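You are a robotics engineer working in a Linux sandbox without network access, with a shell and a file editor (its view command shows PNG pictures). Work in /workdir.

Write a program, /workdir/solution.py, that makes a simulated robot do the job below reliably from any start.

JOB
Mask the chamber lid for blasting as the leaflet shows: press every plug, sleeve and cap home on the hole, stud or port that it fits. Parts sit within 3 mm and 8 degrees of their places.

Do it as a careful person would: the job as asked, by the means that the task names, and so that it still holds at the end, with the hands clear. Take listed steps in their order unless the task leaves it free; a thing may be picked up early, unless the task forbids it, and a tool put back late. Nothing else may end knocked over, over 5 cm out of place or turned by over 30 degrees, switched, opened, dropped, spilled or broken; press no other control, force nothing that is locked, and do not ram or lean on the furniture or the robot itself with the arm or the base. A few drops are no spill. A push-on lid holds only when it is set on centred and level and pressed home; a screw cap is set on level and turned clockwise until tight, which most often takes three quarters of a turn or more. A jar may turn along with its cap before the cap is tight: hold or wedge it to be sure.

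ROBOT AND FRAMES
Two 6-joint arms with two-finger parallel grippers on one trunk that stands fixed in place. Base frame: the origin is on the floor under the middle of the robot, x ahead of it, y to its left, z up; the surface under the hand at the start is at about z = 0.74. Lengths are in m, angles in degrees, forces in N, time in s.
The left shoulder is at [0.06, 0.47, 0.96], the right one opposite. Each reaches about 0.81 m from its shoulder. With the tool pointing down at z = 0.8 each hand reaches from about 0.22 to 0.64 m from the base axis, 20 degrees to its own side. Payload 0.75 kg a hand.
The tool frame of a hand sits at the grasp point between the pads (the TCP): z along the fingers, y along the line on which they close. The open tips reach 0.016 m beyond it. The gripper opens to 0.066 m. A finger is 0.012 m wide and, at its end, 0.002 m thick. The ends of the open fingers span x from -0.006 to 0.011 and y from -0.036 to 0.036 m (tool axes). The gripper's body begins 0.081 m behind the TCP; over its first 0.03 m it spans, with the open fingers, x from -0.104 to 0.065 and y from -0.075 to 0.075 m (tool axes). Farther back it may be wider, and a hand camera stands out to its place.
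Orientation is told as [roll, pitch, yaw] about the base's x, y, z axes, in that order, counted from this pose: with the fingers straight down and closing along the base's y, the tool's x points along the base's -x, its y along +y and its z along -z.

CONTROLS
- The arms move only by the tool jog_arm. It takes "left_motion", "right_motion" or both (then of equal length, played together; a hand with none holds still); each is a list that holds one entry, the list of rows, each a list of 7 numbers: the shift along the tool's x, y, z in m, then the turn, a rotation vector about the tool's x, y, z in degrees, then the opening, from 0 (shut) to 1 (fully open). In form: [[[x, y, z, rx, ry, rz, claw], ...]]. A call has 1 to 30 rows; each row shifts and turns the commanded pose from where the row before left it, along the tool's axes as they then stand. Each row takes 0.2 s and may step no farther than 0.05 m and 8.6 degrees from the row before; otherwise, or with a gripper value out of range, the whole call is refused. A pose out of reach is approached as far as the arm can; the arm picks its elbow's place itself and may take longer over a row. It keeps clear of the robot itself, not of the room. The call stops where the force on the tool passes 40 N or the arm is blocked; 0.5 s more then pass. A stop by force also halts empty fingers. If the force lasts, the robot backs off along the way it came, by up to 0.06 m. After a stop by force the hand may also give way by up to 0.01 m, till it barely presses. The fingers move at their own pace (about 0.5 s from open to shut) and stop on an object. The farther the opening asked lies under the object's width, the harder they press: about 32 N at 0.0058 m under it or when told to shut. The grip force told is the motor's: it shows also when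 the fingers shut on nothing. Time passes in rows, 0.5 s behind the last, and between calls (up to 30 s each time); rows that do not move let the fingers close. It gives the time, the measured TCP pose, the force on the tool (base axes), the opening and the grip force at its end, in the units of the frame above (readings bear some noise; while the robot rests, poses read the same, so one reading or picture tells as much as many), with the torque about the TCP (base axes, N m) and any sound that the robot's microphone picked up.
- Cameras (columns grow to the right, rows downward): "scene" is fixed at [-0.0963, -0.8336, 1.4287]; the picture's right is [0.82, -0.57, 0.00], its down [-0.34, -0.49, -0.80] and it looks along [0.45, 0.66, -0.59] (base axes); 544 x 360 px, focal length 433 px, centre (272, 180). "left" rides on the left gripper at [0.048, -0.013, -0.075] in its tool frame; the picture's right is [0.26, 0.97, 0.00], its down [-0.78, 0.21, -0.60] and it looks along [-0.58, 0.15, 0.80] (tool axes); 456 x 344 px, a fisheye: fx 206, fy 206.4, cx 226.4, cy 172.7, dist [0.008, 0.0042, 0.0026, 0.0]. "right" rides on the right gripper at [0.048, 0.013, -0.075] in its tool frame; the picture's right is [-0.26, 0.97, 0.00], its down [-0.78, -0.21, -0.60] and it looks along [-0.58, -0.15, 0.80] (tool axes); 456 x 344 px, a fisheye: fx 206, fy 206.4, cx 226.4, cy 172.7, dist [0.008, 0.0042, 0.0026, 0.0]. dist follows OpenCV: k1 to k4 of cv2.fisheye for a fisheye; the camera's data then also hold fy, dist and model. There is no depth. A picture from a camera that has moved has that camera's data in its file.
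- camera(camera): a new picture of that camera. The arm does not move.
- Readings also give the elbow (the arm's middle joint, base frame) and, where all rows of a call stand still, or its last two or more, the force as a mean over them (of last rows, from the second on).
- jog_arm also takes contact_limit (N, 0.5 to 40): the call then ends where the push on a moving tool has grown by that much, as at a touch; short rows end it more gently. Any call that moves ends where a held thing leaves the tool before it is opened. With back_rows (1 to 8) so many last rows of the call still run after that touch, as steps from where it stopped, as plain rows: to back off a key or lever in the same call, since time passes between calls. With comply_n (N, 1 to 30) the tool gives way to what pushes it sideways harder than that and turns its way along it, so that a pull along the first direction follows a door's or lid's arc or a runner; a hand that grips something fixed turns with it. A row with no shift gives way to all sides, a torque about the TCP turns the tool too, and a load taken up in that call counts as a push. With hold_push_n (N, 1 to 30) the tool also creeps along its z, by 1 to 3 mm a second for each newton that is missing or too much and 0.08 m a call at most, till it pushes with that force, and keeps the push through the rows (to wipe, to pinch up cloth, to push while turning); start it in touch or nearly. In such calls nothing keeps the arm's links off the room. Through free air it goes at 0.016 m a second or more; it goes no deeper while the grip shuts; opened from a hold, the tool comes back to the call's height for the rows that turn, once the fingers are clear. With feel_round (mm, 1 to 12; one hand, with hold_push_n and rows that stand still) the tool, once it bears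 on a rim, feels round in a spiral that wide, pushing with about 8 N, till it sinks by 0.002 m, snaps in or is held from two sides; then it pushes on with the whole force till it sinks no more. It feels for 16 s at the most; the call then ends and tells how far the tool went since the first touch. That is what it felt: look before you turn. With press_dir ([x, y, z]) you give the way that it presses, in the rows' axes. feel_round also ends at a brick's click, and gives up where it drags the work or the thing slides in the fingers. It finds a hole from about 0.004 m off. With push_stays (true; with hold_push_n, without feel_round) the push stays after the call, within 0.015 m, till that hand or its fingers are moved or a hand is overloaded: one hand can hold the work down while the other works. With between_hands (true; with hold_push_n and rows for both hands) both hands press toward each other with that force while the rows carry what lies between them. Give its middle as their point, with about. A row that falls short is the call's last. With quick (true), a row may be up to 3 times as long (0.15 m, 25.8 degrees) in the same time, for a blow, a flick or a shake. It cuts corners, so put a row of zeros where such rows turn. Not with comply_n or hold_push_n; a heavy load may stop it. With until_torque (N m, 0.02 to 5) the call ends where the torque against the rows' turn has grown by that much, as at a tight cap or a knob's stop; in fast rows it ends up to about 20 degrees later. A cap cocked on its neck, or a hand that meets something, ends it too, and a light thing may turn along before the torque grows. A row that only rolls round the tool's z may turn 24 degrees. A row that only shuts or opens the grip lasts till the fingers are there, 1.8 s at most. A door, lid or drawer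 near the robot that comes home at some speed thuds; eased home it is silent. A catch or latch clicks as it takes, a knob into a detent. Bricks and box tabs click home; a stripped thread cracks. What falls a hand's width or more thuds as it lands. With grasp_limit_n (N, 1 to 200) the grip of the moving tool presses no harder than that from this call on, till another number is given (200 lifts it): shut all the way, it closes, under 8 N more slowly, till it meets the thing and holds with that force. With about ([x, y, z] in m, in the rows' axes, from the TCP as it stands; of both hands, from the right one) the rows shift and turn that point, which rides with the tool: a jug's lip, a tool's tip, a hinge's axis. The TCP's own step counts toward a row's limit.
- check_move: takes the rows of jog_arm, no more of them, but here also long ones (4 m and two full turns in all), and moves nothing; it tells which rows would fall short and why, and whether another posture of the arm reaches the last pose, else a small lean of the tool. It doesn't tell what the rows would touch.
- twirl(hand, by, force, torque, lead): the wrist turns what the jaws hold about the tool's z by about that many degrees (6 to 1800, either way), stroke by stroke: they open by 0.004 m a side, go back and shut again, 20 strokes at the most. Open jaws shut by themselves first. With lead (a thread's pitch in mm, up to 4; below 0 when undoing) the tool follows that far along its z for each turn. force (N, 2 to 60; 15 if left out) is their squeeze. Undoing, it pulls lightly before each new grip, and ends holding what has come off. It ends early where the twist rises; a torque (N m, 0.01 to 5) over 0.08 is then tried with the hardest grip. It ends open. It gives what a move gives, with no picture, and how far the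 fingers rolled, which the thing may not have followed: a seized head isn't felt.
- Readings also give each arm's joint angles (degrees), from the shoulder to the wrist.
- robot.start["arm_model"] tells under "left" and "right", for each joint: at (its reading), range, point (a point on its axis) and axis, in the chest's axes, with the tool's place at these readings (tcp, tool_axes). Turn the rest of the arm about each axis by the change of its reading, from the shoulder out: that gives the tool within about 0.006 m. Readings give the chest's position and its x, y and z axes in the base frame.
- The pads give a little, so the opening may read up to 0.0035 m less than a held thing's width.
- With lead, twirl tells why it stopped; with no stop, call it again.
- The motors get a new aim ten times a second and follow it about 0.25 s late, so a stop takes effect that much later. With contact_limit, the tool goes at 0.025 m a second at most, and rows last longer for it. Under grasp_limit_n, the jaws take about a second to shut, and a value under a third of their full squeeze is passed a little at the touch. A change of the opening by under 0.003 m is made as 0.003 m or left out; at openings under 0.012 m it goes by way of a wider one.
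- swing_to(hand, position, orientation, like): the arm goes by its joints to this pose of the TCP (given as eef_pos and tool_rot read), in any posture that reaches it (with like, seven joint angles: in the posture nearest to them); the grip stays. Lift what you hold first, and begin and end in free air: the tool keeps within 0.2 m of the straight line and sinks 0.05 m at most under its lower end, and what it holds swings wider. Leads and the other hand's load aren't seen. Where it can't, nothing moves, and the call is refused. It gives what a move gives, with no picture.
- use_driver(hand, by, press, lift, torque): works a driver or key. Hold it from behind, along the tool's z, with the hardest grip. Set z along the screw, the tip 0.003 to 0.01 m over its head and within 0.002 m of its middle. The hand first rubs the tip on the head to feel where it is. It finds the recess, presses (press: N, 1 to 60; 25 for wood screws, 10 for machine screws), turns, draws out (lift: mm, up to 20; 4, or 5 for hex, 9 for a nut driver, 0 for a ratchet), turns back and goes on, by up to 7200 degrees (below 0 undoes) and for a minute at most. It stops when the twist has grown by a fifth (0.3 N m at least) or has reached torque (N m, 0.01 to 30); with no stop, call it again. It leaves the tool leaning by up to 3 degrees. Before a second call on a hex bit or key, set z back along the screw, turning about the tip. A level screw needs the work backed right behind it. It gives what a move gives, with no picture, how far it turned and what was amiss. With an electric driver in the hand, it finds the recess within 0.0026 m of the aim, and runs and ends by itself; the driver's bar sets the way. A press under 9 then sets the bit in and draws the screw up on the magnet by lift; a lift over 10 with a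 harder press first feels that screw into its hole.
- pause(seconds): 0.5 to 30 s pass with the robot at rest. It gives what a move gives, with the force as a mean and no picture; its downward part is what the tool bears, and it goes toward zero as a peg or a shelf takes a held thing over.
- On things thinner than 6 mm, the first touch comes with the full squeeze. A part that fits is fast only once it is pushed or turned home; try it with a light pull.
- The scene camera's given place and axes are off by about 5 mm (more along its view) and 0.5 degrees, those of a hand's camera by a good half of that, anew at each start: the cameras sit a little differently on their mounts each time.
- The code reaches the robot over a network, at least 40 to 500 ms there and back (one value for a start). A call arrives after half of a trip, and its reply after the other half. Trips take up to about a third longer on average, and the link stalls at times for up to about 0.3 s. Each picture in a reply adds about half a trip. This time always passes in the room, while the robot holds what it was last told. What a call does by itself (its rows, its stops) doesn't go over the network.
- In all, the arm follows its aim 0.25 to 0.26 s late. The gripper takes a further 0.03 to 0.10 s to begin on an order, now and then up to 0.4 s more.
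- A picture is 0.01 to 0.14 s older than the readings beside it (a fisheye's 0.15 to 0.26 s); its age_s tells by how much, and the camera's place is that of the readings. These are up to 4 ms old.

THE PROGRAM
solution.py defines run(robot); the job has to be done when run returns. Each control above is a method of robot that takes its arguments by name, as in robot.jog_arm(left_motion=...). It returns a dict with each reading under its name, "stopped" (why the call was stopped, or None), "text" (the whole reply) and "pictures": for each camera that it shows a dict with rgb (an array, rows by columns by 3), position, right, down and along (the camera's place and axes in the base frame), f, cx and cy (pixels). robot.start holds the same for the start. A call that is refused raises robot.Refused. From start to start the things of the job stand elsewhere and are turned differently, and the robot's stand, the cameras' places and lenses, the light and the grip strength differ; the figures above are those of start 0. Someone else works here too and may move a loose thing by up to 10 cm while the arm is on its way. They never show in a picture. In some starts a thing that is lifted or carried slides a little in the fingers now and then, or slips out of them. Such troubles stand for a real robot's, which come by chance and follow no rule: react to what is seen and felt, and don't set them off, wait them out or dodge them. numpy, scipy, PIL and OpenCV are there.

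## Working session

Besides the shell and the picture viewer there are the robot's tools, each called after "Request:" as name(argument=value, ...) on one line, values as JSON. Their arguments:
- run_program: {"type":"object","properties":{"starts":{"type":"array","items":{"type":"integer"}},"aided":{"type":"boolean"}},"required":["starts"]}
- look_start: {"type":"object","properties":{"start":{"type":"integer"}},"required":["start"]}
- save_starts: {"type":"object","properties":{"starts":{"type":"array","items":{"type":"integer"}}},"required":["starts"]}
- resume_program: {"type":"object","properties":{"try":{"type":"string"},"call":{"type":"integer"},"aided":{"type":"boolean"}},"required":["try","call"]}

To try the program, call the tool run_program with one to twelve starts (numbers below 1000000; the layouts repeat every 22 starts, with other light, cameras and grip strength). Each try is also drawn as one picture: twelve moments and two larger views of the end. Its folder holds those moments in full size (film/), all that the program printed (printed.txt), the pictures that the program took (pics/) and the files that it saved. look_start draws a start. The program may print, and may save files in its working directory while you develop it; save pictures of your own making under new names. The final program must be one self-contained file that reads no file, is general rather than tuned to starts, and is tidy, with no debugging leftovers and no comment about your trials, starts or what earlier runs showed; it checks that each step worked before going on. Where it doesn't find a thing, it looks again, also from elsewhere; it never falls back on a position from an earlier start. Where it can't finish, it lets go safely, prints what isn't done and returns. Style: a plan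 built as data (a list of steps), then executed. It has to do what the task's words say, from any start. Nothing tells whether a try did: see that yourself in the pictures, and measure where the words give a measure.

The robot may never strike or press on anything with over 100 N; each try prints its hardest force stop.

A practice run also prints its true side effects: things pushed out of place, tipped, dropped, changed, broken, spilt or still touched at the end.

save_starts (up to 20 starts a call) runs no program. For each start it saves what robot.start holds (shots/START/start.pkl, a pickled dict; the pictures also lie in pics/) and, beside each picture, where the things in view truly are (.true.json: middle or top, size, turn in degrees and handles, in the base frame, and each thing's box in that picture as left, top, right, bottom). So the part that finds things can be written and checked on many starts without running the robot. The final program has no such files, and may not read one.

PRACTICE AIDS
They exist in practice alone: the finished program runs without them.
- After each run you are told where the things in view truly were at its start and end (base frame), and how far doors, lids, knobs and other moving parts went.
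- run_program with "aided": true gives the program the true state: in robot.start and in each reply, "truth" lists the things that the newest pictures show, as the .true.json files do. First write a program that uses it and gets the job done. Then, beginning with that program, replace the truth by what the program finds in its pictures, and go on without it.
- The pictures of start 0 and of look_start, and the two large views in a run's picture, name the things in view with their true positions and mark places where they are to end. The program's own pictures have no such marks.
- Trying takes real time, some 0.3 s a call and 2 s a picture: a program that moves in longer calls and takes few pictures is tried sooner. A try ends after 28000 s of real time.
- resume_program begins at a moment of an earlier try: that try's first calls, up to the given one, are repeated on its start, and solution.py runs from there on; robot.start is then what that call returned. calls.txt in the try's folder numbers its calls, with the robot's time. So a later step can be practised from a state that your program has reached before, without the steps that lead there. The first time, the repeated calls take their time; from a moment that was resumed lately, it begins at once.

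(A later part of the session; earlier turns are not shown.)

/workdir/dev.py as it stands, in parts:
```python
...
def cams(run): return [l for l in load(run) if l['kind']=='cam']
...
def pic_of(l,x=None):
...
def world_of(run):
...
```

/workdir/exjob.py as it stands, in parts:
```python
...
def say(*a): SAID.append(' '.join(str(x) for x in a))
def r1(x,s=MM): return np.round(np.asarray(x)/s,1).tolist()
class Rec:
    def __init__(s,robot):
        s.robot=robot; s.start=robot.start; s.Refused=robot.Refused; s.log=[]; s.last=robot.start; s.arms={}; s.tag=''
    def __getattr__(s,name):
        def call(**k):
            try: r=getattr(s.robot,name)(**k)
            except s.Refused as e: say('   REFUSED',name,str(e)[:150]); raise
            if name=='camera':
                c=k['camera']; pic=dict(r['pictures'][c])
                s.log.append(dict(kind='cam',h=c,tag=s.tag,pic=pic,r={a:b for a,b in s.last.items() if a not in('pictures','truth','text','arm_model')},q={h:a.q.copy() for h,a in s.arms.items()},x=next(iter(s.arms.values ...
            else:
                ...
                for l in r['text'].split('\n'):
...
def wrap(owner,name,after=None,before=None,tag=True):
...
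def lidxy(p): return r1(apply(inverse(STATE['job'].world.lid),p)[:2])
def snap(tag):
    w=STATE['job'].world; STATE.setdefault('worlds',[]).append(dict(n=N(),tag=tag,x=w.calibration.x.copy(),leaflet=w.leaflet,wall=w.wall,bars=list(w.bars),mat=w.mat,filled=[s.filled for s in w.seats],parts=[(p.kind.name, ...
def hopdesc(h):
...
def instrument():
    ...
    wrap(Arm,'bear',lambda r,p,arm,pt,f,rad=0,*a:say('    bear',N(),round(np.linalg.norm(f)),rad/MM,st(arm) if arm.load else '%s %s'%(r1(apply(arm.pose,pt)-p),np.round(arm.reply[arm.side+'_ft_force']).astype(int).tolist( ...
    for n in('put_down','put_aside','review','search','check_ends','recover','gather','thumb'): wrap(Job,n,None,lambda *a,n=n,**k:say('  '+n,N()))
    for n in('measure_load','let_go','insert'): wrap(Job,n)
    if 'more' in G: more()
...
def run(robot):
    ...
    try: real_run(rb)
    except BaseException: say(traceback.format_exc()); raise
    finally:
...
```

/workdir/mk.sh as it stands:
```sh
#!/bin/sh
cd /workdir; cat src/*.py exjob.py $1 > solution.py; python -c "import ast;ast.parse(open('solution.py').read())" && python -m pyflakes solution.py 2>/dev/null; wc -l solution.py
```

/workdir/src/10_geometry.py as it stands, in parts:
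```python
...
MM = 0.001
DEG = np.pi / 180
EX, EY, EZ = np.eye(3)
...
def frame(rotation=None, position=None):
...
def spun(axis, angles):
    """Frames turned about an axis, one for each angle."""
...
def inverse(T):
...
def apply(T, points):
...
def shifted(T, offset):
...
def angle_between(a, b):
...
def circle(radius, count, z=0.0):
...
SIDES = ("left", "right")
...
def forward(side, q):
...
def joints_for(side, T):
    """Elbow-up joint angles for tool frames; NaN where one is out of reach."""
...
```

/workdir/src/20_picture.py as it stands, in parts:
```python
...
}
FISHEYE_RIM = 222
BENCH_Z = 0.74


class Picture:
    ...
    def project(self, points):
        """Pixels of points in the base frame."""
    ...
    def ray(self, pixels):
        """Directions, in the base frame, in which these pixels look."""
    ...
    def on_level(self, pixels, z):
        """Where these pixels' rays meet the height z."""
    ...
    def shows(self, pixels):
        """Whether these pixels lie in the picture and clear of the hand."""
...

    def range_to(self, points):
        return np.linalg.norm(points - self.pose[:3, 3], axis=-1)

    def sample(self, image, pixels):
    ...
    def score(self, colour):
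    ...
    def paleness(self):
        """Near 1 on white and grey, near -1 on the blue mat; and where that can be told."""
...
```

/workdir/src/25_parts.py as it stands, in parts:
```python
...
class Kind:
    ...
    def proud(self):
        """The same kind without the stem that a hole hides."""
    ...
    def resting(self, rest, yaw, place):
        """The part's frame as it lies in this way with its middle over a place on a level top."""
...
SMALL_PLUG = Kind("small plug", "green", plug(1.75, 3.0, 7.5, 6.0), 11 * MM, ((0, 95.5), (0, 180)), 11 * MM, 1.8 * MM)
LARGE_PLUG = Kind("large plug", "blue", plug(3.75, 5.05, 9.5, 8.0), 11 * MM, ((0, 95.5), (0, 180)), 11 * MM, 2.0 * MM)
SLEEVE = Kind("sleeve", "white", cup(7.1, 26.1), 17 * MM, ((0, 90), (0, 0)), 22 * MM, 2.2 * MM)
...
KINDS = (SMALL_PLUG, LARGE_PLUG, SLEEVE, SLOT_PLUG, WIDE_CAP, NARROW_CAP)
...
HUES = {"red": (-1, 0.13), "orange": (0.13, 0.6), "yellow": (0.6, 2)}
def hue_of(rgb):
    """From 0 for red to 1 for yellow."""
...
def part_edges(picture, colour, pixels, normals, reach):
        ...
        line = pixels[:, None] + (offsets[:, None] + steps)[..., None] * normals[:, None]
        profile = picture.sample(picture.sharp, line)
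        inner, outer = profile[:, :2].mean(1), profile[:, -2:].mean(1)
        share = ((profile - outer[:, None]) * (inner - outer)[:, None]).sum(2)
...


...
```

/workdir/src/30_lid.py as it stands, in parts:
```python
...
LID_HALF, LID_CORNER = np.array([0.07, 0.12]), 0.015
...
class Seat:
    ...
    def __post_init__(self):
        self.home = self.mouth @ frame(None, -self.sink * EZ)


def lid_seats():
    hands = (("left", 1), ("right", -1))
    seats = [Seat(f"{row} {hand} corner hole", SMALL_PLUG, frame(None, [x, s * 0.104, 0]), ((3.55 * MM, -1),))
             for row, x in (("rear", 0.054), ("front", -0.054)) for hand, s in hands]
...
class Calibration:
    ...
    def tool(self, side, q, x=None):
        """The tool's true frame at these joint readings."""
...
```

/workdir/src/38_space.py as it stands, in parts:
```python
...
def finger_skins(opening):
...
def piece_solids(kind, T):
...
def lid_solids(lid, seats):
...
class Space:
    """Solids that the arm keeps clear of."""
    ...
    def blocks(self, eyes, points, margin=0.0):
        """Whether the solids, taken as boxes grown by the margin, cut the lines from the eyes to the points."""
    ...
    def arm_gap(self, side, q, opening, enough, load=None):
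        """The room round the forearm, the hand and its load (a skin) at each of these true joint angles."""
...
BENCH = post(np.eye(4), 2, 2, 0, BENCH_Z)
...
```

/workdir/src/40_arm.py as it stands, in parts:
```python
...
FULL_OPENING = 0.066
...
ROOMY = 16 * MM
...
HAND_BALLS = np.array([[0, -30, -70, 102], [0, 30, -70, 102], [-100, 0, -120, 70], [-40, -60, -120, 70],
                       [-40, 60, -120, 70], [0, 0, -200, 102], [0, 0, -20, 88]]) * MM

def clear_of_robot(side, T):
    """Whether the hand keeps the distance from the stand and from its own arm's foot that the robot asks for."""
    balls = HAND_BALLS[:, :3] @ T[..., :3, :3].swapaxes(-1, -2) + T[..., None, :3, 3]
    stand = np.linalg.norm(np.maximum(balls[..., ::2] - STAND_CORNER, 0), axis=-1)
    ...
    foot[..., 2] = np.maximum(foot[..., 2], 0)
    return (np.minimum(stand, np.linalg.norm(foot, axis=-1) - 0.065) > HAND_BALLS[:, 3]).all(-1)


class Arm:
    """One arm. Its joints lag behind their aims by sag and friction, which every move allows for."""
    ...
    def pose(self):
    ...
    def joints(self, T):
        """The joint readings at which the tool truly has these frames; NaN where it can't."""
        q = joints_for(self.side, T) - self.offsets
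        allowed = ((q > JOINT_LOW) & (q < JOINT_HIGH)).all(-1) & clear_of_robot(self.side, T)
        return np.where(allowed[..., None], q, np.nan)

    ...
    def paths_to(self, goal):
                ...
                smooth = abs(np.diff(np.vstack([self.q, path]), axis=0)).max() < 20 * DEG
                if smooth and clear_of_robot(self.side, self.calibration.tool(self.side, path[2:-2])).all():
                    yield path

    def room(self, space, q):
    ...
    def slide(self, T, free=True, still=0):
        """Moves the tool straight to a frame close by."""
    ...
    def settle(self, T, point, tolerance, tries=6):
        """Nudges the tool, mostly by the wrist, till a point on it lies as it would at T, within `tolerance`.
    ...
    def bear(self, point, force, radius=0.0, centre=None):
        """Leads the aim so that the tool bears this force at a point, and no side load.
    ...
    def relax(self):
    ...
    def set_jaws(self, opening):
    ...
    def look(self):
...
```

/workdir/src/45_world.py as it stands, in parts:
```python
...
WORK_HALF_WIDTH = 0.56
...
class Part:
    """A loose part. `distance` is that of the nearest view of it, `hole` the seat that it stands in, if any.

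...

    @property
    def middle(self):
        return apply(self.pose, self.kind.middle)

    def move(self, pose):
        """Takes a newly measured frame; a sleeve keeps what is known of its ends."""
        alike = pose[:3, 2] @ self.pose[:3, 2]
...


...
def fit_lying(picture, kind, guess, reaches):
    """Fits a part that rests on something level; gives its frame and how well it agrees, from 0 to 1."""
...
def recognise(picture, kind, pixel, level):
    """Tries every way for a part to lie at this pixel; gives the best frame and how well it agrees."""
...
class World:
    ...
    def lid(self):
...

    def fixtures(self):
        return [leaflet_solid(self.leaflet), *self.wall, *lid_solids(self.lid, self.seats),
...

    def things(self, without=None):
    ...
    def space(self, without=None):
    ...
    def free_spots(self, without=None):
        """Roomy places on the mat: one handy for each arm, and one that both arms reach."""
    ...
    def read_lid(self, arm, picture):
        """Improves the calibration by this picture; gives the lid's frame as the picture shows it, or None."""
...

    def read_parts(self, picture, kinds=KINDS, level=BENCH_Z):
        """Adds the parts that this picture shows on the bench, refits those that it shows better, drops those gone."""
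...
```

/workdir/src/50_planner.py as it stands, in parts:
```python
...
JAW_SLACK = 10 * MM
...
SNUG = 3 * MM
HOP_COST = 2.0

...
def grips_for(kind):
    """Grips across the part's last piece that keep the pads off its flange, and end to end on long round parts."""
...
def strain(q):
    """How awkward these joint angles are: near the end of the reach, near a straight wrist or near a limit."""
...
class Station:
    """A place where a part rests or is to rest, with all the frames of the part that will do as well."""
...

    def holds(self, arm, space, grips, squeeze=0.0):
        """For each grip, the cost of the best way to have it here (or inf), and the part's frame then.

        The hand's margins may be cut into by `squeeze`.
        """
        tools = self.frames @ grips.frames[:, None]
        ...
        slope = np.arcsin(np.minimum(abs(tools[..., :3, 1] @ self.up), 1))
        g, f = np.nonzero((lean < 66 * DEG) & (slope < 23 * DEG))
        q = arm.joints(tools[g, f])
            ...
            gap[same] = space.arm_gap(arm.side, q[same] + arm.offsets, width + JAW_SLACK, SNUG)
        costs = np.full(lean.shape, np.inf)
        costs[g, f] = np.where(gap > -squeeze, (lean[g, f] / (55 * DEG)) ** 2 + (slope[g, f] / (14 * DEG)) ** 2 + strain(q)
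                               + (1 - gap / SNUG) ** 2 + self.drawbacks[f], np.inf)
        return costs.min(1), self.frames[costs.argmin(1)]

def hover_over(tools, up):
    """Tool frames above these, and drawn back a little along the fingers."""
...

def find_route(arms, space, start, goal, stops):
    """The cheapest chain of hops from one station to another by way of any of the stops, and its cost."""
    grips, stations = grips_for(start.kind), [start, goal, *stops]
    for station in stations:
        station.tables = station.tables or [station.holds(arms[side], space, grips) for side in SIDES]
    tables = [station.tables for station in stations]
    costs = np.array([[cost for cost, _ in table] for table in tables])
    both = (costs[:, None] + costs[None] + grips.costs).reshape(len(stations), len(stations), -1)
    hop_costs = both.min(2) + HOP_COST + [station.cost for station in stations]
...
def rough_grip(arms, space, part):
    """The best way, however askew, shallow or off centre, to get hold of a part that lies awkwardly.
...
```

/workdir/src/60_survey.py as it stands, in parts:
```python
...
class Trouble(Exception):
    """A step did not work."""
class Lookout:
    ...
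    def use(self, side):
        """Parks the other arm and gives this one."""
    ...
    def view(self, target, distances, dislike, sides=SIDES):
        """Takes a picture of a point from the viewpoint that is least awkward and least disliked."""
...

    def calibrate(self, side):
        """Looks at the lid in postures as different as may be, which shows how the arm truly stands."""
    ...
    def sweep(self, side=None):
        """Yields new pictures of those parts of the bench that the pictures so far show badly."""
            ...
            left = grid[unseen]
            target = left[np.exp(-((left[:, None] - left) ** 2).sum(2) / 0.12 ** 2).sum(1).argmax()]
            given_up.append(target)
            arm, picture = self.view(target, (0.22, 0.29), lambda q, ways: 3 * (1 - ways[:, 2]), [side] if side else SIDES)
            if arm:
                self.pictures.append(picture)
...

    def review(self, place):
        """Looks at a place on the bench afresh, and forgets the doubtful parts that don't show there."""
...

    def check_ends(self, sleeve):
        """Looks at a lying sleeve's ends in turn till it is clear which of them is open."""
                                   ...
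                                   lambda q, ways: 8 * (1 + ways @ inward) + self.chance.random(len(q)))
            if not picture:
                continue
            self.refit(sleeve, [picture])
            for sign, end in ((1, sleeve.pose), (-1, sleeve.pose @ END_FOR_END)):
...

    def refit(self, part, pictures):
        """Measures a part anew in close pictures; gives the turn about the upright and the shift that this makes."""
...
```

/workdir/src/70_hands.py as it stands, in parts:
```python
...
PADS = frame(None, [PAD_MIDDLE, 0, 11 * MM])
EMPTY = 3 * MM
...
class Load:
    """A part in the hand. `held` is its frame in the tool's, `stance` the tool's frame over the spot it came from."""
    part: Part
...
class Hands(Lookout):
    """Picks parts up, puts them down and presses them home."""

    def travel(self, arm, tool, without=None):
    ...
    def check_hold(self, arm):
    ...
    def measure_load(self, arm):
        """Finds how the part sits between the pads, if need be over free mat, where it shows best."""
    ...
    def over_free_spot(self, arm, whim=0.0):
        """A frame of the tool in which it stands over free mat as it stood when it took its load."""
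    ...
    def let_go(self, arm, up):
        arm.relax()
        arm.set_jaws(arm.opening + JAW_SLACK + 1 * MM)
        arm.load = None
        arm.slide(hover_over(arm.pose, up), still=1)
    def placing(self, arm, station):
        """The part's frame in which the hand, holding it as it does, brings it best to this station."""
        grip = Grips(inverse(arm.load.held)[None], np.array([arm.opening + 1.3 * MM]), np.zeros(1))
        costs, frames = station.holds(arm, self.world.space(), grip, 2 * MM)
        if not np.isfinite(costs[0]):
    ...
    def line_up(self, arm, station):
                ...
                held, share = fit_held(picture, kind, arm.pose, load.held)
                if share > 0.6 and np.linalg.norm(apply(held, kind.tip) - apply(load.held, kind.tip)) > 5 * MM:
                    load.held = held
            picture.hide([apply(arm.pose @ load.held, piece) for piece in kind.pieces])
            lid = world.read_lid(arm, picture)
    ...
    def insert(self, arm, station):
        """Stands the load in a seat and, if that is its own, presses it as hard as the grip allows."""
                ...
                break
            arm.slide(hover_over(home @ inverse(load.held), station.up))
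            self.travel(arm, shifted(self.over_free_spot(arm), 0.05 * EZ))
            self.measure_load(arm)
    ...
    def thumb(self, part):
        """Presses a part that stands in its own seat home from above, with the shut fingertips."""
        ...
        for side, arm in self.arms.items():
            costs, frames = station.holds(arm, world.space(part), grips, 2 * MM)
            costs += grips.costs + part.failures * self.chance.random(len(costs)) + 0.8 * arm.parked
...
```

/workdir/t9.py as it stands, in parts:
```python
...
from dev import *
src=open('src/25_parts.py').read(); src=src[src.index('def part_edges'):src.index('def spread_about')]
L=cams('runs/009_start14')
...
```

```bash
cd /workdir; python - <<'E'
def sub(p,*pairs):
    s=open(p).read()
    for a,b in zip(pairs[::2],pairs[1::2]):
        assert s.count(a)==1,(p,a,s.count(a)); s=s.replace(a,b)
    open(p,'w').write(s)
open('sub.py','w').write('''def sub(p,*pairs):
    s=open(p).read()
    for a,b in zip(pairs[::2],pairs[1::2]):
        assert s.count(a)==1,(p,a,s.count(a)); s=s.replace(a,b)
    open(p,'w').write(s)
''')
sub('src/25_parts.py','profile = picture.sample(picture.sharp, line)\n        inner','profile = picture.sample(picture.sharp, line) ** GAMMA\n        inner')
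sub('src/20_picture.py','FISHEYE_RIM = 222\n','FISHEYE_RIM = 222\nGAMMA = 2.2\n',
'''    def range_to(self, points):''','''    def screen(self, space, middle, radius):
        """Marks as hidden what the solids of a space hide of a ball."""
        distance, eye = self.range_to(middle), self.pose[:3, 3]
        pixels = np.argwhere(self.hidden == 0)[:, ::-1]
        pixels = pixels[abs(pixels - self.project(middle)).max(1) < 1.5 * self.focal[0] * radius / distance]
        u, v = pixels[space.blocks(eye, eye + (distance - radius / 2) * self.ray(pixels))].T
        self.hidden[v, u] = 1

    def range_to(self, points):''')
sub('src/40_arm.py','''def clear_of_robot(side, T):
    """Whether the hand keeps the distance from the stand and from its own arm's foot that the robot asks for."""
''','''def clear_of_robot(side, q):
    """Whether the hand keeps the distance from the stand and from its own arm's foot that the robot asks for."""
    T = forward(side, q)
''','> HAND_BALLS[:, 3]).all(-1)','> HAND_BALLS[:, 3] + 6 * MM).all(-1)',
'clear_of_robot(self.side, T)','clear_of_robot(self.side, q)',
'clear_of_robot(self.side, self.calibration.tool(self.side, path[2:-2]))','clear_of_robot(self.side, path[2:-2])')
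sub('src/50_planner.py','''    def holds(self, arm, space, grips, squeeze=0.0):
        """For each grip, the cost of the best way to have it here (or inf), and the part's frame then.

        The hand's margins may be cut into by `squeeze`.
        """''','''    def holds(self, arm, space, grips, lenient=False):
        """For each grip, the cost of the best way to have it here (or inf), and the part's frame then."""''',
'(lean < 66 * DEG)','(lean < (74 if lenient else 66) * DEG)',
'''        costs = np.full(lean.shape, np.inf)
        costs[g, f] = np.where(gap > -squeeze, (lean[g, f] / (55 * DEG)) ** 2 + (slope[g, f] / (14 * DEG)) ** 2 + strain(q)
                               + (1 - gap / SNUG) ** 2 + self.drawbacks[f], np.inf)
''','''        cramped = np.isnan(arm.joints(shifted(tools[g, f], -PRESS_ROOM * self.up))[:, 0]) & (self.seat is not None)
        costs = np.full(lean.shape, np.inf)
        costs[g, f] = ((lean[g, f] / (55 * DEG)) ** 2 + (slope[g, f] / (14 * DEG)) ** 2 + strain(q) + 1.5 * cramped
                       + self.drawbacks[f] + np.where(gap > -3 * MM * lenient, (1 - gap / SNUG) ** 2, np.inf))
''','HOP_COST = 2.0','PRESS_ROOM = 25 * MM\nHOP_COST = 2.0',
'def find_route(arms, space, start, goal, stops):','def find_route(arms, space, start, goal, stops, whims):',
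'''by way of any of the stops, and its cost."""''','''by way of any of the stops, and its cost.

    `whims` are further costs for each arm and grip.
    """''',
'costs[None] + grips.costs)','costs[None] + grips.costs + whims)')
sub('src/70_hands.py','world.space(part), grips, 2 * MM)','world.space(part), grips, lenient=True)','grip, 2 * MM)','grip, lenient=True)')
E
sed -n 1,200p src/70_hands.py | grep -n "def "
```

```text
22:    def skin(self):
27:def height_over(home, arm):
32:def fit_held(picture, kind, tool, held):
51:    def travel(self, arm, tool, without=None):
55:    def take(self, part, side, tool, opening):
92:    def check_hold(self, arm):
96:    def measure_load(self, arm):
110:    def over_free_spot(self, arm, whim=0.0):
123:    def put_down(self, arm, tool, sure=True):
135:    def put_aside(self, arm):
142:    def let_go(self, arm, up):
148:    def placing(self, arm, station):
156:    def line_up(self, arm, station):
178:    def enter(self, arm, home):
183:        def inside():
198:    def press(self, arm, point, home, pushes, snaps):
```

```bash
cd /workdir; python - <<'E'
from sub import sub
# ---- world
s=open('src/45_world.py').read()
a=s.index('    def read_parts(self'); 
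s=s[:a]+'''    def read_parts(self, picture, on_lid=False):
        """Adds the parts that this picture shows, refits those that it shows better, and drops those gone."""
        fixtures, eye = Space(self.fixtures()), picture.pose[:3, 3]
        level, bounds = (self.lid[2, 3], LID_HALF + 0.03) if on_lid else (BENCH_Z, (1, WORK_HALF_WIDTH))
        self.parts = [part for part in self.parts if not self._is_gone(picture, part)]
        for kind in KINDS:
            pixels = np.argwhere((picture.score(kind.colour) > 0.5) & (picture.hidden == 0))[:, ::-1]
            places = picture.on_level(pixels, level + 6 * MM)
            near = (picture.range_to(places) < 0.42) & (abs(apply(inverse(self.lid), places)[:, :2]) < bounds).all(1)
            pixels = pixels[near][on_lid | ~fixtures.blocks(eye, places[near], 1.5 * MM)]
            mask = np.zeros_like(picture.hidden)
            mask[pixels[:, 1], pixels[:, 0]] = 1
            count, labels, stats, centres = cv2.connectedComponentsWithStats(
                cv2.morphologyEx(mask, cv2.MORPH_OPEN, np.ones((3, 3))))
            small, middling, large = np.sort(2 * kind.half)
            low, high = HUES.get(kind.colour, (-np.inf, np.inf))
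            for k in range(1, count):
                place = picture.on_level(centres[k], level + 8 * MM)
                area = stats[k, cv2.CC_STAT_AREA] * (picture.range_to(place) / picture.focal[0]) ** 2
                if (0.3 * small * middling < area < 2.6 * middling * large
                        and low < np.percentile(hue_of(picture.smooth[labels == k]), 12) < high):
                    (self._take_in_on_lid if on_lid else self._take_in)(picture, kind, centres[k], place)

    def _is_gone(self, picture, part):
        pixels = picture.project(part.middle + 0.4 * (apply(part.pose, part.kind.points[::7]) - part.middle))
        return (not part.hole and picture.range_to(part.middle) < 0.3 and picture.shows(pixels).all()
                and not self.space(part).blocks(picture.pose[:3, 3], part.middle, 3 * MM)
                and picture.sample(picture.score(part.kind.colour), pixels[None]).max() < 0.3)

    def _take_in(self, picture, kind, pixel, place):
        distance, size, eye = picture.range_to(place), np.linalg.norm(kind.half), picture.pose[:3, 3]
        if any(part.kind is kind and np.linalg.norm(part.middle - place) < size / 2 and part.distance < distance
               for part in self.parts):
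            return
        pose, quality = recognise(picture, kind, pixel, BENCH_Z)
        fixtures, points, middle = Space(self.fixtures()), apply(pose, kind.points), apply(pose, kind.middle)
        whole = (picture.shows(picture.project(points)) & ~fixtures.blocks(eye, points)).mean()
        ring = np.r_[middle[:2], BENCH_Z] + circle(size + 12 * MM, 24)
        ring = picture.project(ring[~fixtures.blocks(eye, ring, 2 * MM)])
        on_mat = (picture.sample(picture.paleness[0], ring[None])[0] < -0.3)[picture.shows(ring)] if len(ring) else []
        if quality < 0.62 or whole < 0.7 or fixtures.distance(points).min() < -3 * MM:
            return
        if len(on_mat) < 4 or on_mat.mean() < 0.5:
            return
        if kind is SLEEVE and (len(on_mat) < 8 or on_mat.mean() < 0.72 or whole < 0.9):
            return
        found = Part(kind, pose, distance + 0.5 * max(0.85 - quality, 0) + 0.6 * (1 - whole))
        found.distance += 0.06 * (not found.usual)
        self._list(found)

    def _take_in_on_lid(self, picture, kind, pixel, place):
        if kind is SLEEVE:
            return
        options = []
        for seat in self.seats:
            pose = self.lid @ seat.home @ frame(None, 2 * MM * EZ)
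            middle = apply(pose, kind.proud.middle)
            if seat.takes(kind) and np.linalg.norm(picture.on_level(pixel, middle[2]) - middle) < 9 * MM:
                if seat.filled:
                    return
                options.append((pose, fit_lying(picture, kind.proud, pose, (4, 3, 2, 2))[1] + 0.1, seat))
        options.append((*recognise(picture, kind, pixel, self.lid[2, 3]), None))
        pose, quality, hole = max(options, key=lambda option: option[1])
        found = Part(kind, pose, picture.range_to(place), hole)
        if quality > 0.62 and (hole or (abs(apply(inverse(self.lid), found.middle)[:2]) < LID_HALF).all()):
            self._list(found)

    def _list(self, found):
        twins = [part for part in self.parts if part.kind is found.kind
                 and np.linalg.norm(part.middle - found.middle) < 1.1 * np.linalg.norm(part.kind.half)]
        if not twins:
            self.parts.append(found)
        elif found.distance < twins[0].distance and not twins[0].hole:
            twins[0].move(found.pose)
            twins[0].distance, twins[0].hole = found.distance, found.hole
'''
open('src/45_world.py','w').write(s)
sub('src/45_world.py','''    def move(self, pose):''','''    @property
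    def usual(self):
        """Whether the part rests in the commonest way of its kind."""
        return abs(self.pose[2, 2] - np.cos(self.kind.rests[0][1] * DEG)) < 0.2

    def move(self, pose):''')
sub('src/30_lid.py','''        self.home = self.mouth @ frame(None, -self.sink * EZ)
''','''        self.home = self.mouth @ frame(None, -self.sink * EZ)

    def takes(self, kind):
        """Whether a part of this kind can stand here."""
        return kind is self.kind or (kind, self.kind) == (SMALL_PLUG, LARGE_PLUG)
''')
# ---- survey
s=open('src/60_survey.py').read()
a=s.index('    def review(self'); b=s.index('    def check_ends(')
s=s[:a]+'''    def view_from_above(self, place):
        return self.view(place, (0.18, 0.23, 0.29), lambda q, ways: 3 * (1 - ways[:, 2]) + self.chance.random(len(q)))[1]

    def review(self, place):
        """Looks at a place afresh, and forgets the doubtful parts that don't show there."""
        picture = self.view_from_above(place)
        if picture:
            self.world.read_parts(picture)
            if (abs(apply(inverse(self.world.lid), place)[:2]) < LID_HALF + 0.04).all():
                self.world.read_parts(picture, on_lid=True)
        self.world.parts = [part for part in self.world.parts if np.isfinite(part.distance)]

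    def search(self, kind):
        """Looks for a part of this kind on the lid, then over the whole bench."""
        self.pictures = []
        for place in apply(self.world.lid, [0.07 * EY, -0.07 * EY]):
            if not self.world.loose(kind):
                self.review(place)
        pictures = self.sweep()
        while not self.world.loose(kind):
            picture = next(pictures, None)
            if picture is None:
                raise Trouble(f"no loose {kind.name} is to be seen")
            self.world.read_parts(picture)

'''+s[b:]
open('src/60_survey.py','w').write(s)
sub('src/60_survey.py','''    def refit(self, part, pictures):''','''    def in_sight(self, part, picture):
        """Masks what stands before a part in a picture; tells whether enough of the part is left."""
        kind = part.kind.proud if part.hole else part.kind
        picture.screen(Space(self.world.things(part)), apply(part.pose, kind.middle), np.linalg.norm(kind.half))
        return picture.shows(picture.project(apply(part.pose, kind.points))).mean() > 0.4

    def refit(self, part, pictures):''','''            if not picture:
                continue
            self.refit(sleeve''','''            if not picture or not self.in_sight(sleeve, picture):
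                continue
            self.refit(sleeve''',
'''            target = left[np.exp(-((left[:, None] - left) ** 2).sum(2) / 0.12 ** 2).sum(1).argmax()]
''','''            target = left[np.exp(-((left[:, None] - left) ** 2).sum(2) / 0.12 ** 2).sum(1).argmax()]
''',
'''            arm, picture = self.view(target, (0.22, 0.29), lambda q, ways: 3 * (1 - ways[:, 2]), [side] if side else SIDES)
''','''            arm, picture = self.view(target, (0.22, 0.29), self.slantness, [side] if side else SIDES)
''','''        return self.view(place, (0.18, 0.23, 0.29), lambda q, ways: 3 * (1 - ways[:, 2]) + self.chance.random(len(q)))[1]
''','''        return self.view(place, (0.18, 0.23, 0.29), self.slantness)[1]
''','''    def calibrate(self, side):''','''    def slantness(self, q, ways):
        """A dislike of slant views, a little different each time."""
        return 3 * (1 - ways[:, 2]) + 0.6 * self.chance.random(len(q))

    def calibrate(self, side):''')
sub('src/45_world.py','''    def fixtures(self):''','''    def loose(self, kind):
        return [part for part in self.parts if part.kind is kind]

    def fixtures(self):''')
# ---- hands
s=open('src/70_hands.py').read()
a=s.index('    def take(self'); b=s.index('    def check_hold(')
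s=s[:a]+'''    def rise(self, arm, up=EZ):
        arm.slide(hover_over(arm.pose, up), still=1)

    def approach(self, arm, part, tool, opening, pictures):
        """Brings the hand, by sight, to this frame that is given for the part as it was last seen."""
        world = self.world
        arm.claw = opening / FULL_OPENING
        self.travel(arm, hover_over(tool, EZ))
        for height in (10 * MM, 0):
            picture = arm.look()
            if height:
                world.read_lid(arm, picture)
                distance, part.distance = part.distance, 0.0
                world.read_parts(picture)
                part.distance = distance
            if self.in_sight(part, picture):
                pictures = [*pictures, picture]
                change = self.refit(part, pictures)
                if np.linalg.norm(change[:3, :3] - np.eye(3)) > 0.35 or np.linalg.norm((change @ tool - tool)[:3, 3]) > 14 * MM:
                    raise Trouble(f"a {part.kind.name} has moved")
                tool = change @ tool
            q = joints_for(arm.side, tool)
            if not np.isfinite(q).all() or world.space(part).arm_gap(arm.side, q[None], opening, SNUG)[0] < -4.5 * MM:
                raise Trouble(f"there is no room at a {part.kind.name}")
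            if not arm.slide(shifted(tool, height * EZ), still=1):
                raise Trouble(f"the hand did not get down to a {part.kind.name}")
        return tool

    def take(self, part, side, tool, opening, pictures=()):
        """Picks a part up. `tool` is the tool's frame for that as the part was last seen."""
        world, arm = self.world, self.use(side)
        arm.settle(self.approach(arm, part, tool, opening, pictures), PADS[:3, 3], np.eye(3) / MM)
        closed, up = arm.pose, part.pose[:3, 2] if part.hole else EZ
        arm.set_jaws(0)
        if arm.opening < EMPTY:
            arm.set_jaws(opening)
            part.distance, part.hole = np.inf, None
            raise Trouble(f"the jaws missed a {part.kind.name}")
        if part.hole and part.hole.kind is part.kind:
            self.draw_out(arm, up)
        arm.load = Load(part, inverse(closed) @ part.pose, closed[:3, :3])
        world.parts, part.hole = [other for other in world.parts if other is not part], None
        arm.slide(hover_over(closed, up), still=1)
        self.check_hold(arm)
        return arm

    def draw_out(self, arm, up):
        """Eases a part that is stuck short of home out of its seat."""
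        start, opening = arm.pose, arm.opening
        for force in (6, 11, 16, 19):
            arm.bear(PADS[:3, 3], -force * up, 1 * MM)
            if (arm.pose - start)[:3, 3] @ up > 8 * MM and arm.opening > EMPTY:
                return
        arm.relax()
        arm.set_jaws(opening + JAW_SLACK)
        raise Trouble("a part is stuck in its seat")

'''+s[b:]
a=s.index('    def over_free_spot('); b=s.index('    def placing(')
s=s[:a]+'''    def over_free_spot(self, arm, whim=0.0, tilts=(0,)):
        """A frame of the tool in which its load touches free mat, turned as it was taken but for a tilt."""
        load, tools = arm.load, []
        points = np.vstack([apply(load.held, load.part.kind.points), *finger_skins(arm.opening + JAW_SLACK)])
        for tilt in tilts:
            stance = frame(load.stance) @ spun(EY, tilt * DEG)
            foot = np.r_[apply(stance @ load.held, load.part.kind.middle)[:2], apply(stance, points)[:, 2].min()]
            turned_round = spun(EZ, np.arange(0, 360, 10) * DEG) @ shifted(stance, -foot)
            tools += [shifted(turned_round, place) for place in self.world.free_spots()]
        tools = np.vstack(tools)
        q = arm.joints(tools)
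        good = np.flatnonzero((abs(arm.joints(shifted(tools, 0.05 * EZ)) - q).max(1) < 45 * DEG) & (tools[:, 2, 2] < -0.3))
        if not len(good):
            raise Trouble("no free spot is within reach")
        q = q[good]
        gap = Space(self.world.things()).arm_gap(arm.side, q + arm.offsets, arm.opening + JAW_SLACK, ROOMY)
        costs = strain(q) + 6 * (1 - gap / ROOMY) ** 2 + 0.3 * np.linalg.norm(q - arm.q, axis=1)
        return tools[good[np.argmin(costs + (whim + self.setbacks / 2) * self.chance.random(len(q)))]]

    def put_down(self, arm, tool, sure=True):
        """Sets the load on the bench with the tool in this frame."""
        part = arm.load.part
        self.travel(arm, hover_over(tool, EZ))
        arm.slide(shifted(tool, 5 * MM * EZ))
        arm.slide(shifted(tool, (-0.5 if sure else 1.5) * MM * EZ), False, 1)
        self.check_hold(arm)
        part.pose, part.distance = arm.pose @ arm.load.held, 0.3 if sure else np.inf
        part.pose[2, 3] -= apply(part.pose, part.kind.points)[:, 2].min() - BENCH_Z
        self.let_go(arm, EZ)
        self.world.parts.append(part)

    def put_aside(self, arm):
        """Lays the load on free mat, aslant if it stood on end so that it topples, and looks how it has come to lie."""
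        part = arm.load.part
        on_end = abs((arm.load.stance @ arm.load.held[:3, 2])[2]) > 0.8 and part.kind.rests[0] != (0, 0)
        self.put_down(arm, self.over_free_spot(arm, tilts=(-70, -55, 55, 70) if on_end else (0,)), sure=False)
        part.hollow = 0.0
        self.review(part.middle)

    def let_go(self, arm, up):
        arm.relax()
        arm.set_jaws(arm.opening + JAW_SLACK + 1 * MM)
        arm.load = None
        self.rise(arm, up)

'''+s[b:]
open('src/70_hands.py','w').write(s)
sub('src/70_hands.py',"`stance` the tool's frame over the spot it came from.","`stance` the tool's rotation when it took it.",
'''                if share > 0.6 and np.linalg.norm(apply(held, kind.tip) - apply(load.held, kind.tip)) > 5 * MM:
                    load.held = held
''','''                tips = np.array([apply(arm.pose @ T, kind.tip) for T in (held, load.held)])
                if share > 0.6 and (np.linalg.norm(tips[0] - tips[1]) > 5 * MM or np.ptp(picture.project(tips), axis=0).max() > 3):
                    load.held = held
''','''        arm.relax()
        arm.slide(hover_over(arm.pose, station.up), still=1)
''','''        arm.relax()
        self.rise(arm, station.up)
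''','''            arm.slide(hover_over(home @ inverse(load.held), station.up))
''','''            self.rise(arm, station.up)
''','''    """Picks parts up, puts them down and presses them home."""
''','''    """Picks parts up, puts them down and presses them home. `setbacks` counts the troubles in the present step."""

    setbacks = 0
''')
E
cat > src/80_job.py <<'E'


# ---------------------------------------------------------------- the job

SKEWS = (0, -12, 12, -24, 24)
FAIR_ROUTE, POOR_ROUTE, FAIR_GRIP = 6.0, 14.0, 6.0
TRIES_PER_STEP = 16


class Job(Hands):
    """The steps of the plan."""

    troubled = False

    def station_of(self, part):
        if part.hole:
            return Station(part.kind, part.pose, part.hole)
        return Station(part.kind, part.pose, skews=SKEWS if part.kind.half[0] < part.kind.half[2] else (0,))

    def bench_stops(self, kind):
        """Stations on free mat where a part can be laid or stood for a new grip."""
        stops = []
        for place, (rank, rest) in itertools.product(self.world.free_spots(), enumerate(kind.rests)):
            if rank == 0 or rest == (0, 0):
                turns = (0,) if kind.round and rest == (0, 0) else range(0, 360, 30)
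                stops += [Station(kind, kind.resting(rest, turn * DEG, place), cost=0.5 + rank) for turn in turns]
        return stops

    def best_route(self, seat):
        """The part that is easiest to bring to this seat, the hops for that, and their cost."""
        world, kind = self.world, seat.kind
        taken = [part.hole for part in world.parts]
        goal = Station(kind, world.lid @ seat.home, seat)
        stops = [Station(kind, world.lid @ hole.home, hole) for hole in world.seats
                 if hole.takes(kind) and hole.kind is not kind and not hole.filled and hole not in taken]
        starts = {part: self.station_of(part) for part in world.loose(kind)}
        whims = min(max(self.setbacks - 1, 0), 4) * (self.chance.random((len(SIDES), len(grips_for(kind).costs))) - 0.3)
        for more_stops in (list, lambda: self.bench_stops(kind)):
            stops += more_stops()
            options = [(part, *find_route(self.arms, world.space(part), start, goal, stops, whims))
                       for part, start in starts.items()]
            part, route, cost = min(options, key=lambda option: min(option[2], 99) + option[0].failures
                                    - 3 * (option[0].hole is not None))
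            if cost < FAIR_ROUTE:
                break
        return part, route, cost

    def fetch(self, part):
        """Moves a part that lies awkwardly to free mat, or first a neighbour that is in the way."""
        world = self.world
        picture = self.view_from_above(part.middle)
        pictures = [picture] if picture and self.in_sight(part, picture) else []
        if pictures:
            self.refit(part, pictures)
        cost, side, tool, opening = rough_grip(self.arms, world.space(part), part)
        others = [other for other in world.parts if other is not part and np.linalg.norm(other.middle - part.middle) < 0.12]
        if cost > FAIR_GRIP and others:
            bare_cost, bare_side, bare_tool, bare_opening = rough_grip(self.arms, Space([BENCH, *world.fixtures()]), part)
            if bare_cost < FAIR_GRIP:
                q = joints_for(bare_side, bare_tool[None])
                part = min(others, key=lambda other: Space(piece_solids(other.kind, other.pose))
                           .arm_gap(bare_side, q, bare_opening, ROOMY)[0])
                pictures, (cost, side, tool, opening) = [], rough_grip(self.arms, world.space(part), part)
        if side is None:
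            raise Trouble(f"a {part.kind.name} can't be got at")
        self.put_aside(self.take(part, side, tool, opening, pictures))

    def advance(self, seat):
        """Takes one part one hop nearer to being home on this seat."""
        world, kind = self.world, seat.kind
        for part in world.parts:
            if part.hole is seat:
                part.failures += 1
                return self.thumb(part) if part.kind is kind and part.failures % 3 else self.fetch(part)
        if not world.loose(kind):
            self.search(kind)
            return
        for part in world.loose(kind) if kind is SLEEVE else ():
            if not part.hollow:
                return self.check_ends(part) if part.usual and self.setbacks % 4 < 3 else self.fetch(part)
        part, route, cost = self.best_route(seat)
        part.failures += 1
        if cost > POOR_ROUTE or part.failures % 3 == 0:
            return self.fetch(part)
        hop = route[0]
        arm = self.take(part, hop.side, hop.pose @ hop.grip, hop.width + JAW_SLACK)
        centred = inverse(hop.grip)
        arm.load.held = shifted(centred, (apply(arm.load.held, kind.hold * EZ) - apply(centred, kind.hold * EZ)) * [1, 0, 1])
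        self.measure_load(arm)
        if hop.target.seat:
            self.insert(arm, hop.target)
        else:
            self.put_down(arm, self.placing(arm, hop.target) @ inverse(arm.load.held))
        part.failures = 0

    def recover(self):
        """After a trouble: lifts and empties the hands, and looks again wherever a part is in doubt."""
        world, places = self.world, []
        for arm in self.arms.values():
            if arm.load and arm.opening < EMPTY:
                arm.load = None
                places.append(np.r_[arm.pose[:2, 3], BENCH_Z])
            if arm.room(world.space(), arm.q[None])[0] < ROOMY:
                self.rise(arm)
            if arm.load:
                self.put_aside(arm)
        for place in places + [part.middle for part in world.parts if np.isinf(part.distance)][:1]:
            self.review(place)

    def persist(self, action, done):
        """Repeats an action till `done` says so, recovering from troubles on the way."""
        self.setbacks = 0
        for _ in range(TRIES_PER_STEP):
            try:
                if self.troubled:
                    self.recover()
                self.troubled = False
                if done():
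                    return
                action()
            except Trouble:
                self.troubled = True
                self.setbacks += 1

    def awkward(self):
        """The parts that no hand gets a good grip on once those before them are on the lid."""
        world, found = self.world, []
        for part in world.parts:
            seats = [replace(seat, filled=KINDS.index(seat.kind) <= KINDS.index(part.kind)) for seat in world.seats]
            space = Space([BENCH, *world.fixtures(), *lid_solids(world.lid, seats)])
            station, grips = self.station_of(part), grips_for(part.kind)
            if min((station.holds(arm, space, grips)[0] + grips.costs).min() for arm in self.arms.values()) > FAIR_GRIP:
                found.append(part)
        return found

    def gather(self):
        """Brings out the parts that lie awkwardly while the lid is still bare."""
        self.persist(lambda: self.fetch(self.awkward()[0]), lambda: self.setbacks > 5 or not self.awkward())

    def mask(self, name):
        seat = next(seat for seat in self.world.seats if seat.name == name)
        self.persist(lambda: self.advance(seat), lambda: seat.filled)

    def park(self):
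        """Empties the hands and draws them back from the work."""
        self.persist(lambda: [self.use(side) for side in SIDES], lambda: all(arm.parked for arm in self.arms.values()))


PLAN = [("survey",), ("gather",), *(("mask", seat.name) for seat in lid_seats()), ("park",)]


def run(robot):
    job = Job(robot)
    for step, *details in PLAN:
        getattr(job, step)(*details)
    print("Not masked:", [seat.name for seat in job.world.seats if not seat.filled])
E
python - <<'E'
from sub import sub
sub('exjob.py',"class Rec:","class Late(BaseException): pass\nLIMIT=2100\nclass Rec:","            try: r=getattr(s.robot,name)(**k)","            if s.last['clock']>LIMIT: raise Late()\n            try: r=getattr(s.robot,name)(**k)",
"    except BaseException:","    except Late: say('LATE')\n    except BaseException:",
"parts=[(p.kind.name,p.pose,p.distance) for p in w.parts]))","parts=[(p.kind.name,p.pose,p.distance) for p in w.parts],extra=[(p.hollow,p.hole and w.seats.index(p.hole)) for p in w.parts]))",
"    for n in('measure_load'","    wrap(Job,'awkward',lambda r,p,j:say('  awkward',[(q.kind.colour,lidxy(q.middle)) for q in r]))\n    wrap(Job,'review',lambda r,p,j,pl:(snap('review'),say('   now',[len(j.world.loose(k)) for k in KINDS])))\n    for n in('measure_load'",
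"'gather','thumb')","'gather','thumb','draw_out')")
E
./mk.sh; cat > t29.py <<'E'
from dev import *
import multiprocessing as mp
def one(run):
    w=world_of(run); w.parts=[]
    for l in cams(run): w.read_parts(pic_of(l,w.calibration.x))
    j=Job.__new__(Job); j.world=w; j.arms={}
    for h in SIDES: a=j.arms[h]=Arm.__new__(Arm); a.side=h; a.calibration=w.calibration
    t=time.time(); aw=j.awkward()
    return run[5:],[sum(p.kind is k for p in w.parts) for k in KINDS],[(p.kind.colour,round(angle_between(p.pose[:3,2],EZ)/DEG)) for p in w.parts if not p.usual],round(max(p.distance for p in w.parts),2),'awk',[(p.kind.colour,round(float(rough_grip(j.arms,w.space(p),p)[0]),1)) for p in aw],round(time.time()-t)
for r in mp.Pool(2).map(one,sys.argv[1:]): print(*r)
E
python t29.py $(ls -d runs/02[012]_*)
```

```text
2160 solution.py
020_start14 [4, 3, 2, 1, 2, 2] [] 0.29 awk [('red', 0.7), ('red', 9.1)] 9
020_start4 [4, 3, 2, 1, 2, 2] [] 0.38 awk [('red', 1.5), ('orange', 1.1)] 7
021_start0 [4, 3, 2, 1, 2, 2] [] 0.32 awk [('red', 1.7), ('orange', 1.5), ('green', 2.0)] 10
021_start1 [4, 3, 2, 1, 2, 2] [] 0.35 awk [('yellow', 0.8), ('orange', 1.0)] 8
021_start10 [4, 3, 2, 1, 2, 2] [] 0.35 awk [('blue', 8.6)] 6
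021_start13 [4, 3, 2, 1, 2, 2] [] 0.29 awk [] 4
021_start15 [4, 3, 2, 1, 2, 2] [] 0.32 awk [('blue', 0.8)] 4
021_start16 [4, 3, 2, 1, 2, 2] [] 0.29 awk [] 4
021_start2 [4, 3, 2, 1, 2, 2] [] 0.33 awk [('orange', 1.0)] 4
021_start20 [4, 3, 2, 1, 2, 2] [] 0.25 awk [('red', 1.1)] 3
021_start3 [4, 3, 2, 1, 2, 2] [] 0.3 awk [] 3
021_start5 [4, 3, 2, 1, 2, 2] [] 0.32 awk [('orange', 1.9)] 4
021_start7 [4, 3, 2, 1, 2, 2] [] 0.3 awk [('red', 1.0)] 4
021_start8 [4, 3, 2, 1, 2, 2] [] 0.29 awk [('green', 4.1), ('red', 0.7)] 13
022_start11 [4, 3, 2, 1, 2, 2] [] 0.29 awk [('green', 1.5), ('blue', inf), ('red', 2.1), ('white', 4.8), ('white', 2.2)] 40
022_start12 [4, 3, 2, 1, 2, 2] [] 0.28 awk [('green', 1.9)] 7
022_start17 [4, 3, 2, 1, 2, 2] [] 0.29 awk [] 3
022_start18 [4, 3, 2, 1, 2, 2] [] 0.29 awk [('yellow', inf), ('green', 0.7), ('green', 2.0)] 11
022_start19 [4, 3, 2, 1, 2, 2] [] 0.28 awk [('blue', 10.7), ('red', 1.6)] 10
022_start21 [4, 3, 2, 1, 2, 2] [] 0.27 awk [('red', 1.3), ('orange', 1.1)] 7
022_start6 [4, 3, 2, 1, 2, 2] [] 0.29 awk [('white', 1.7), ('red', 0.8)] 9
022_start9 [4, 3, 2, 1, 2, 2] [] 0.31 awk [('red', 1.3)] 4
```

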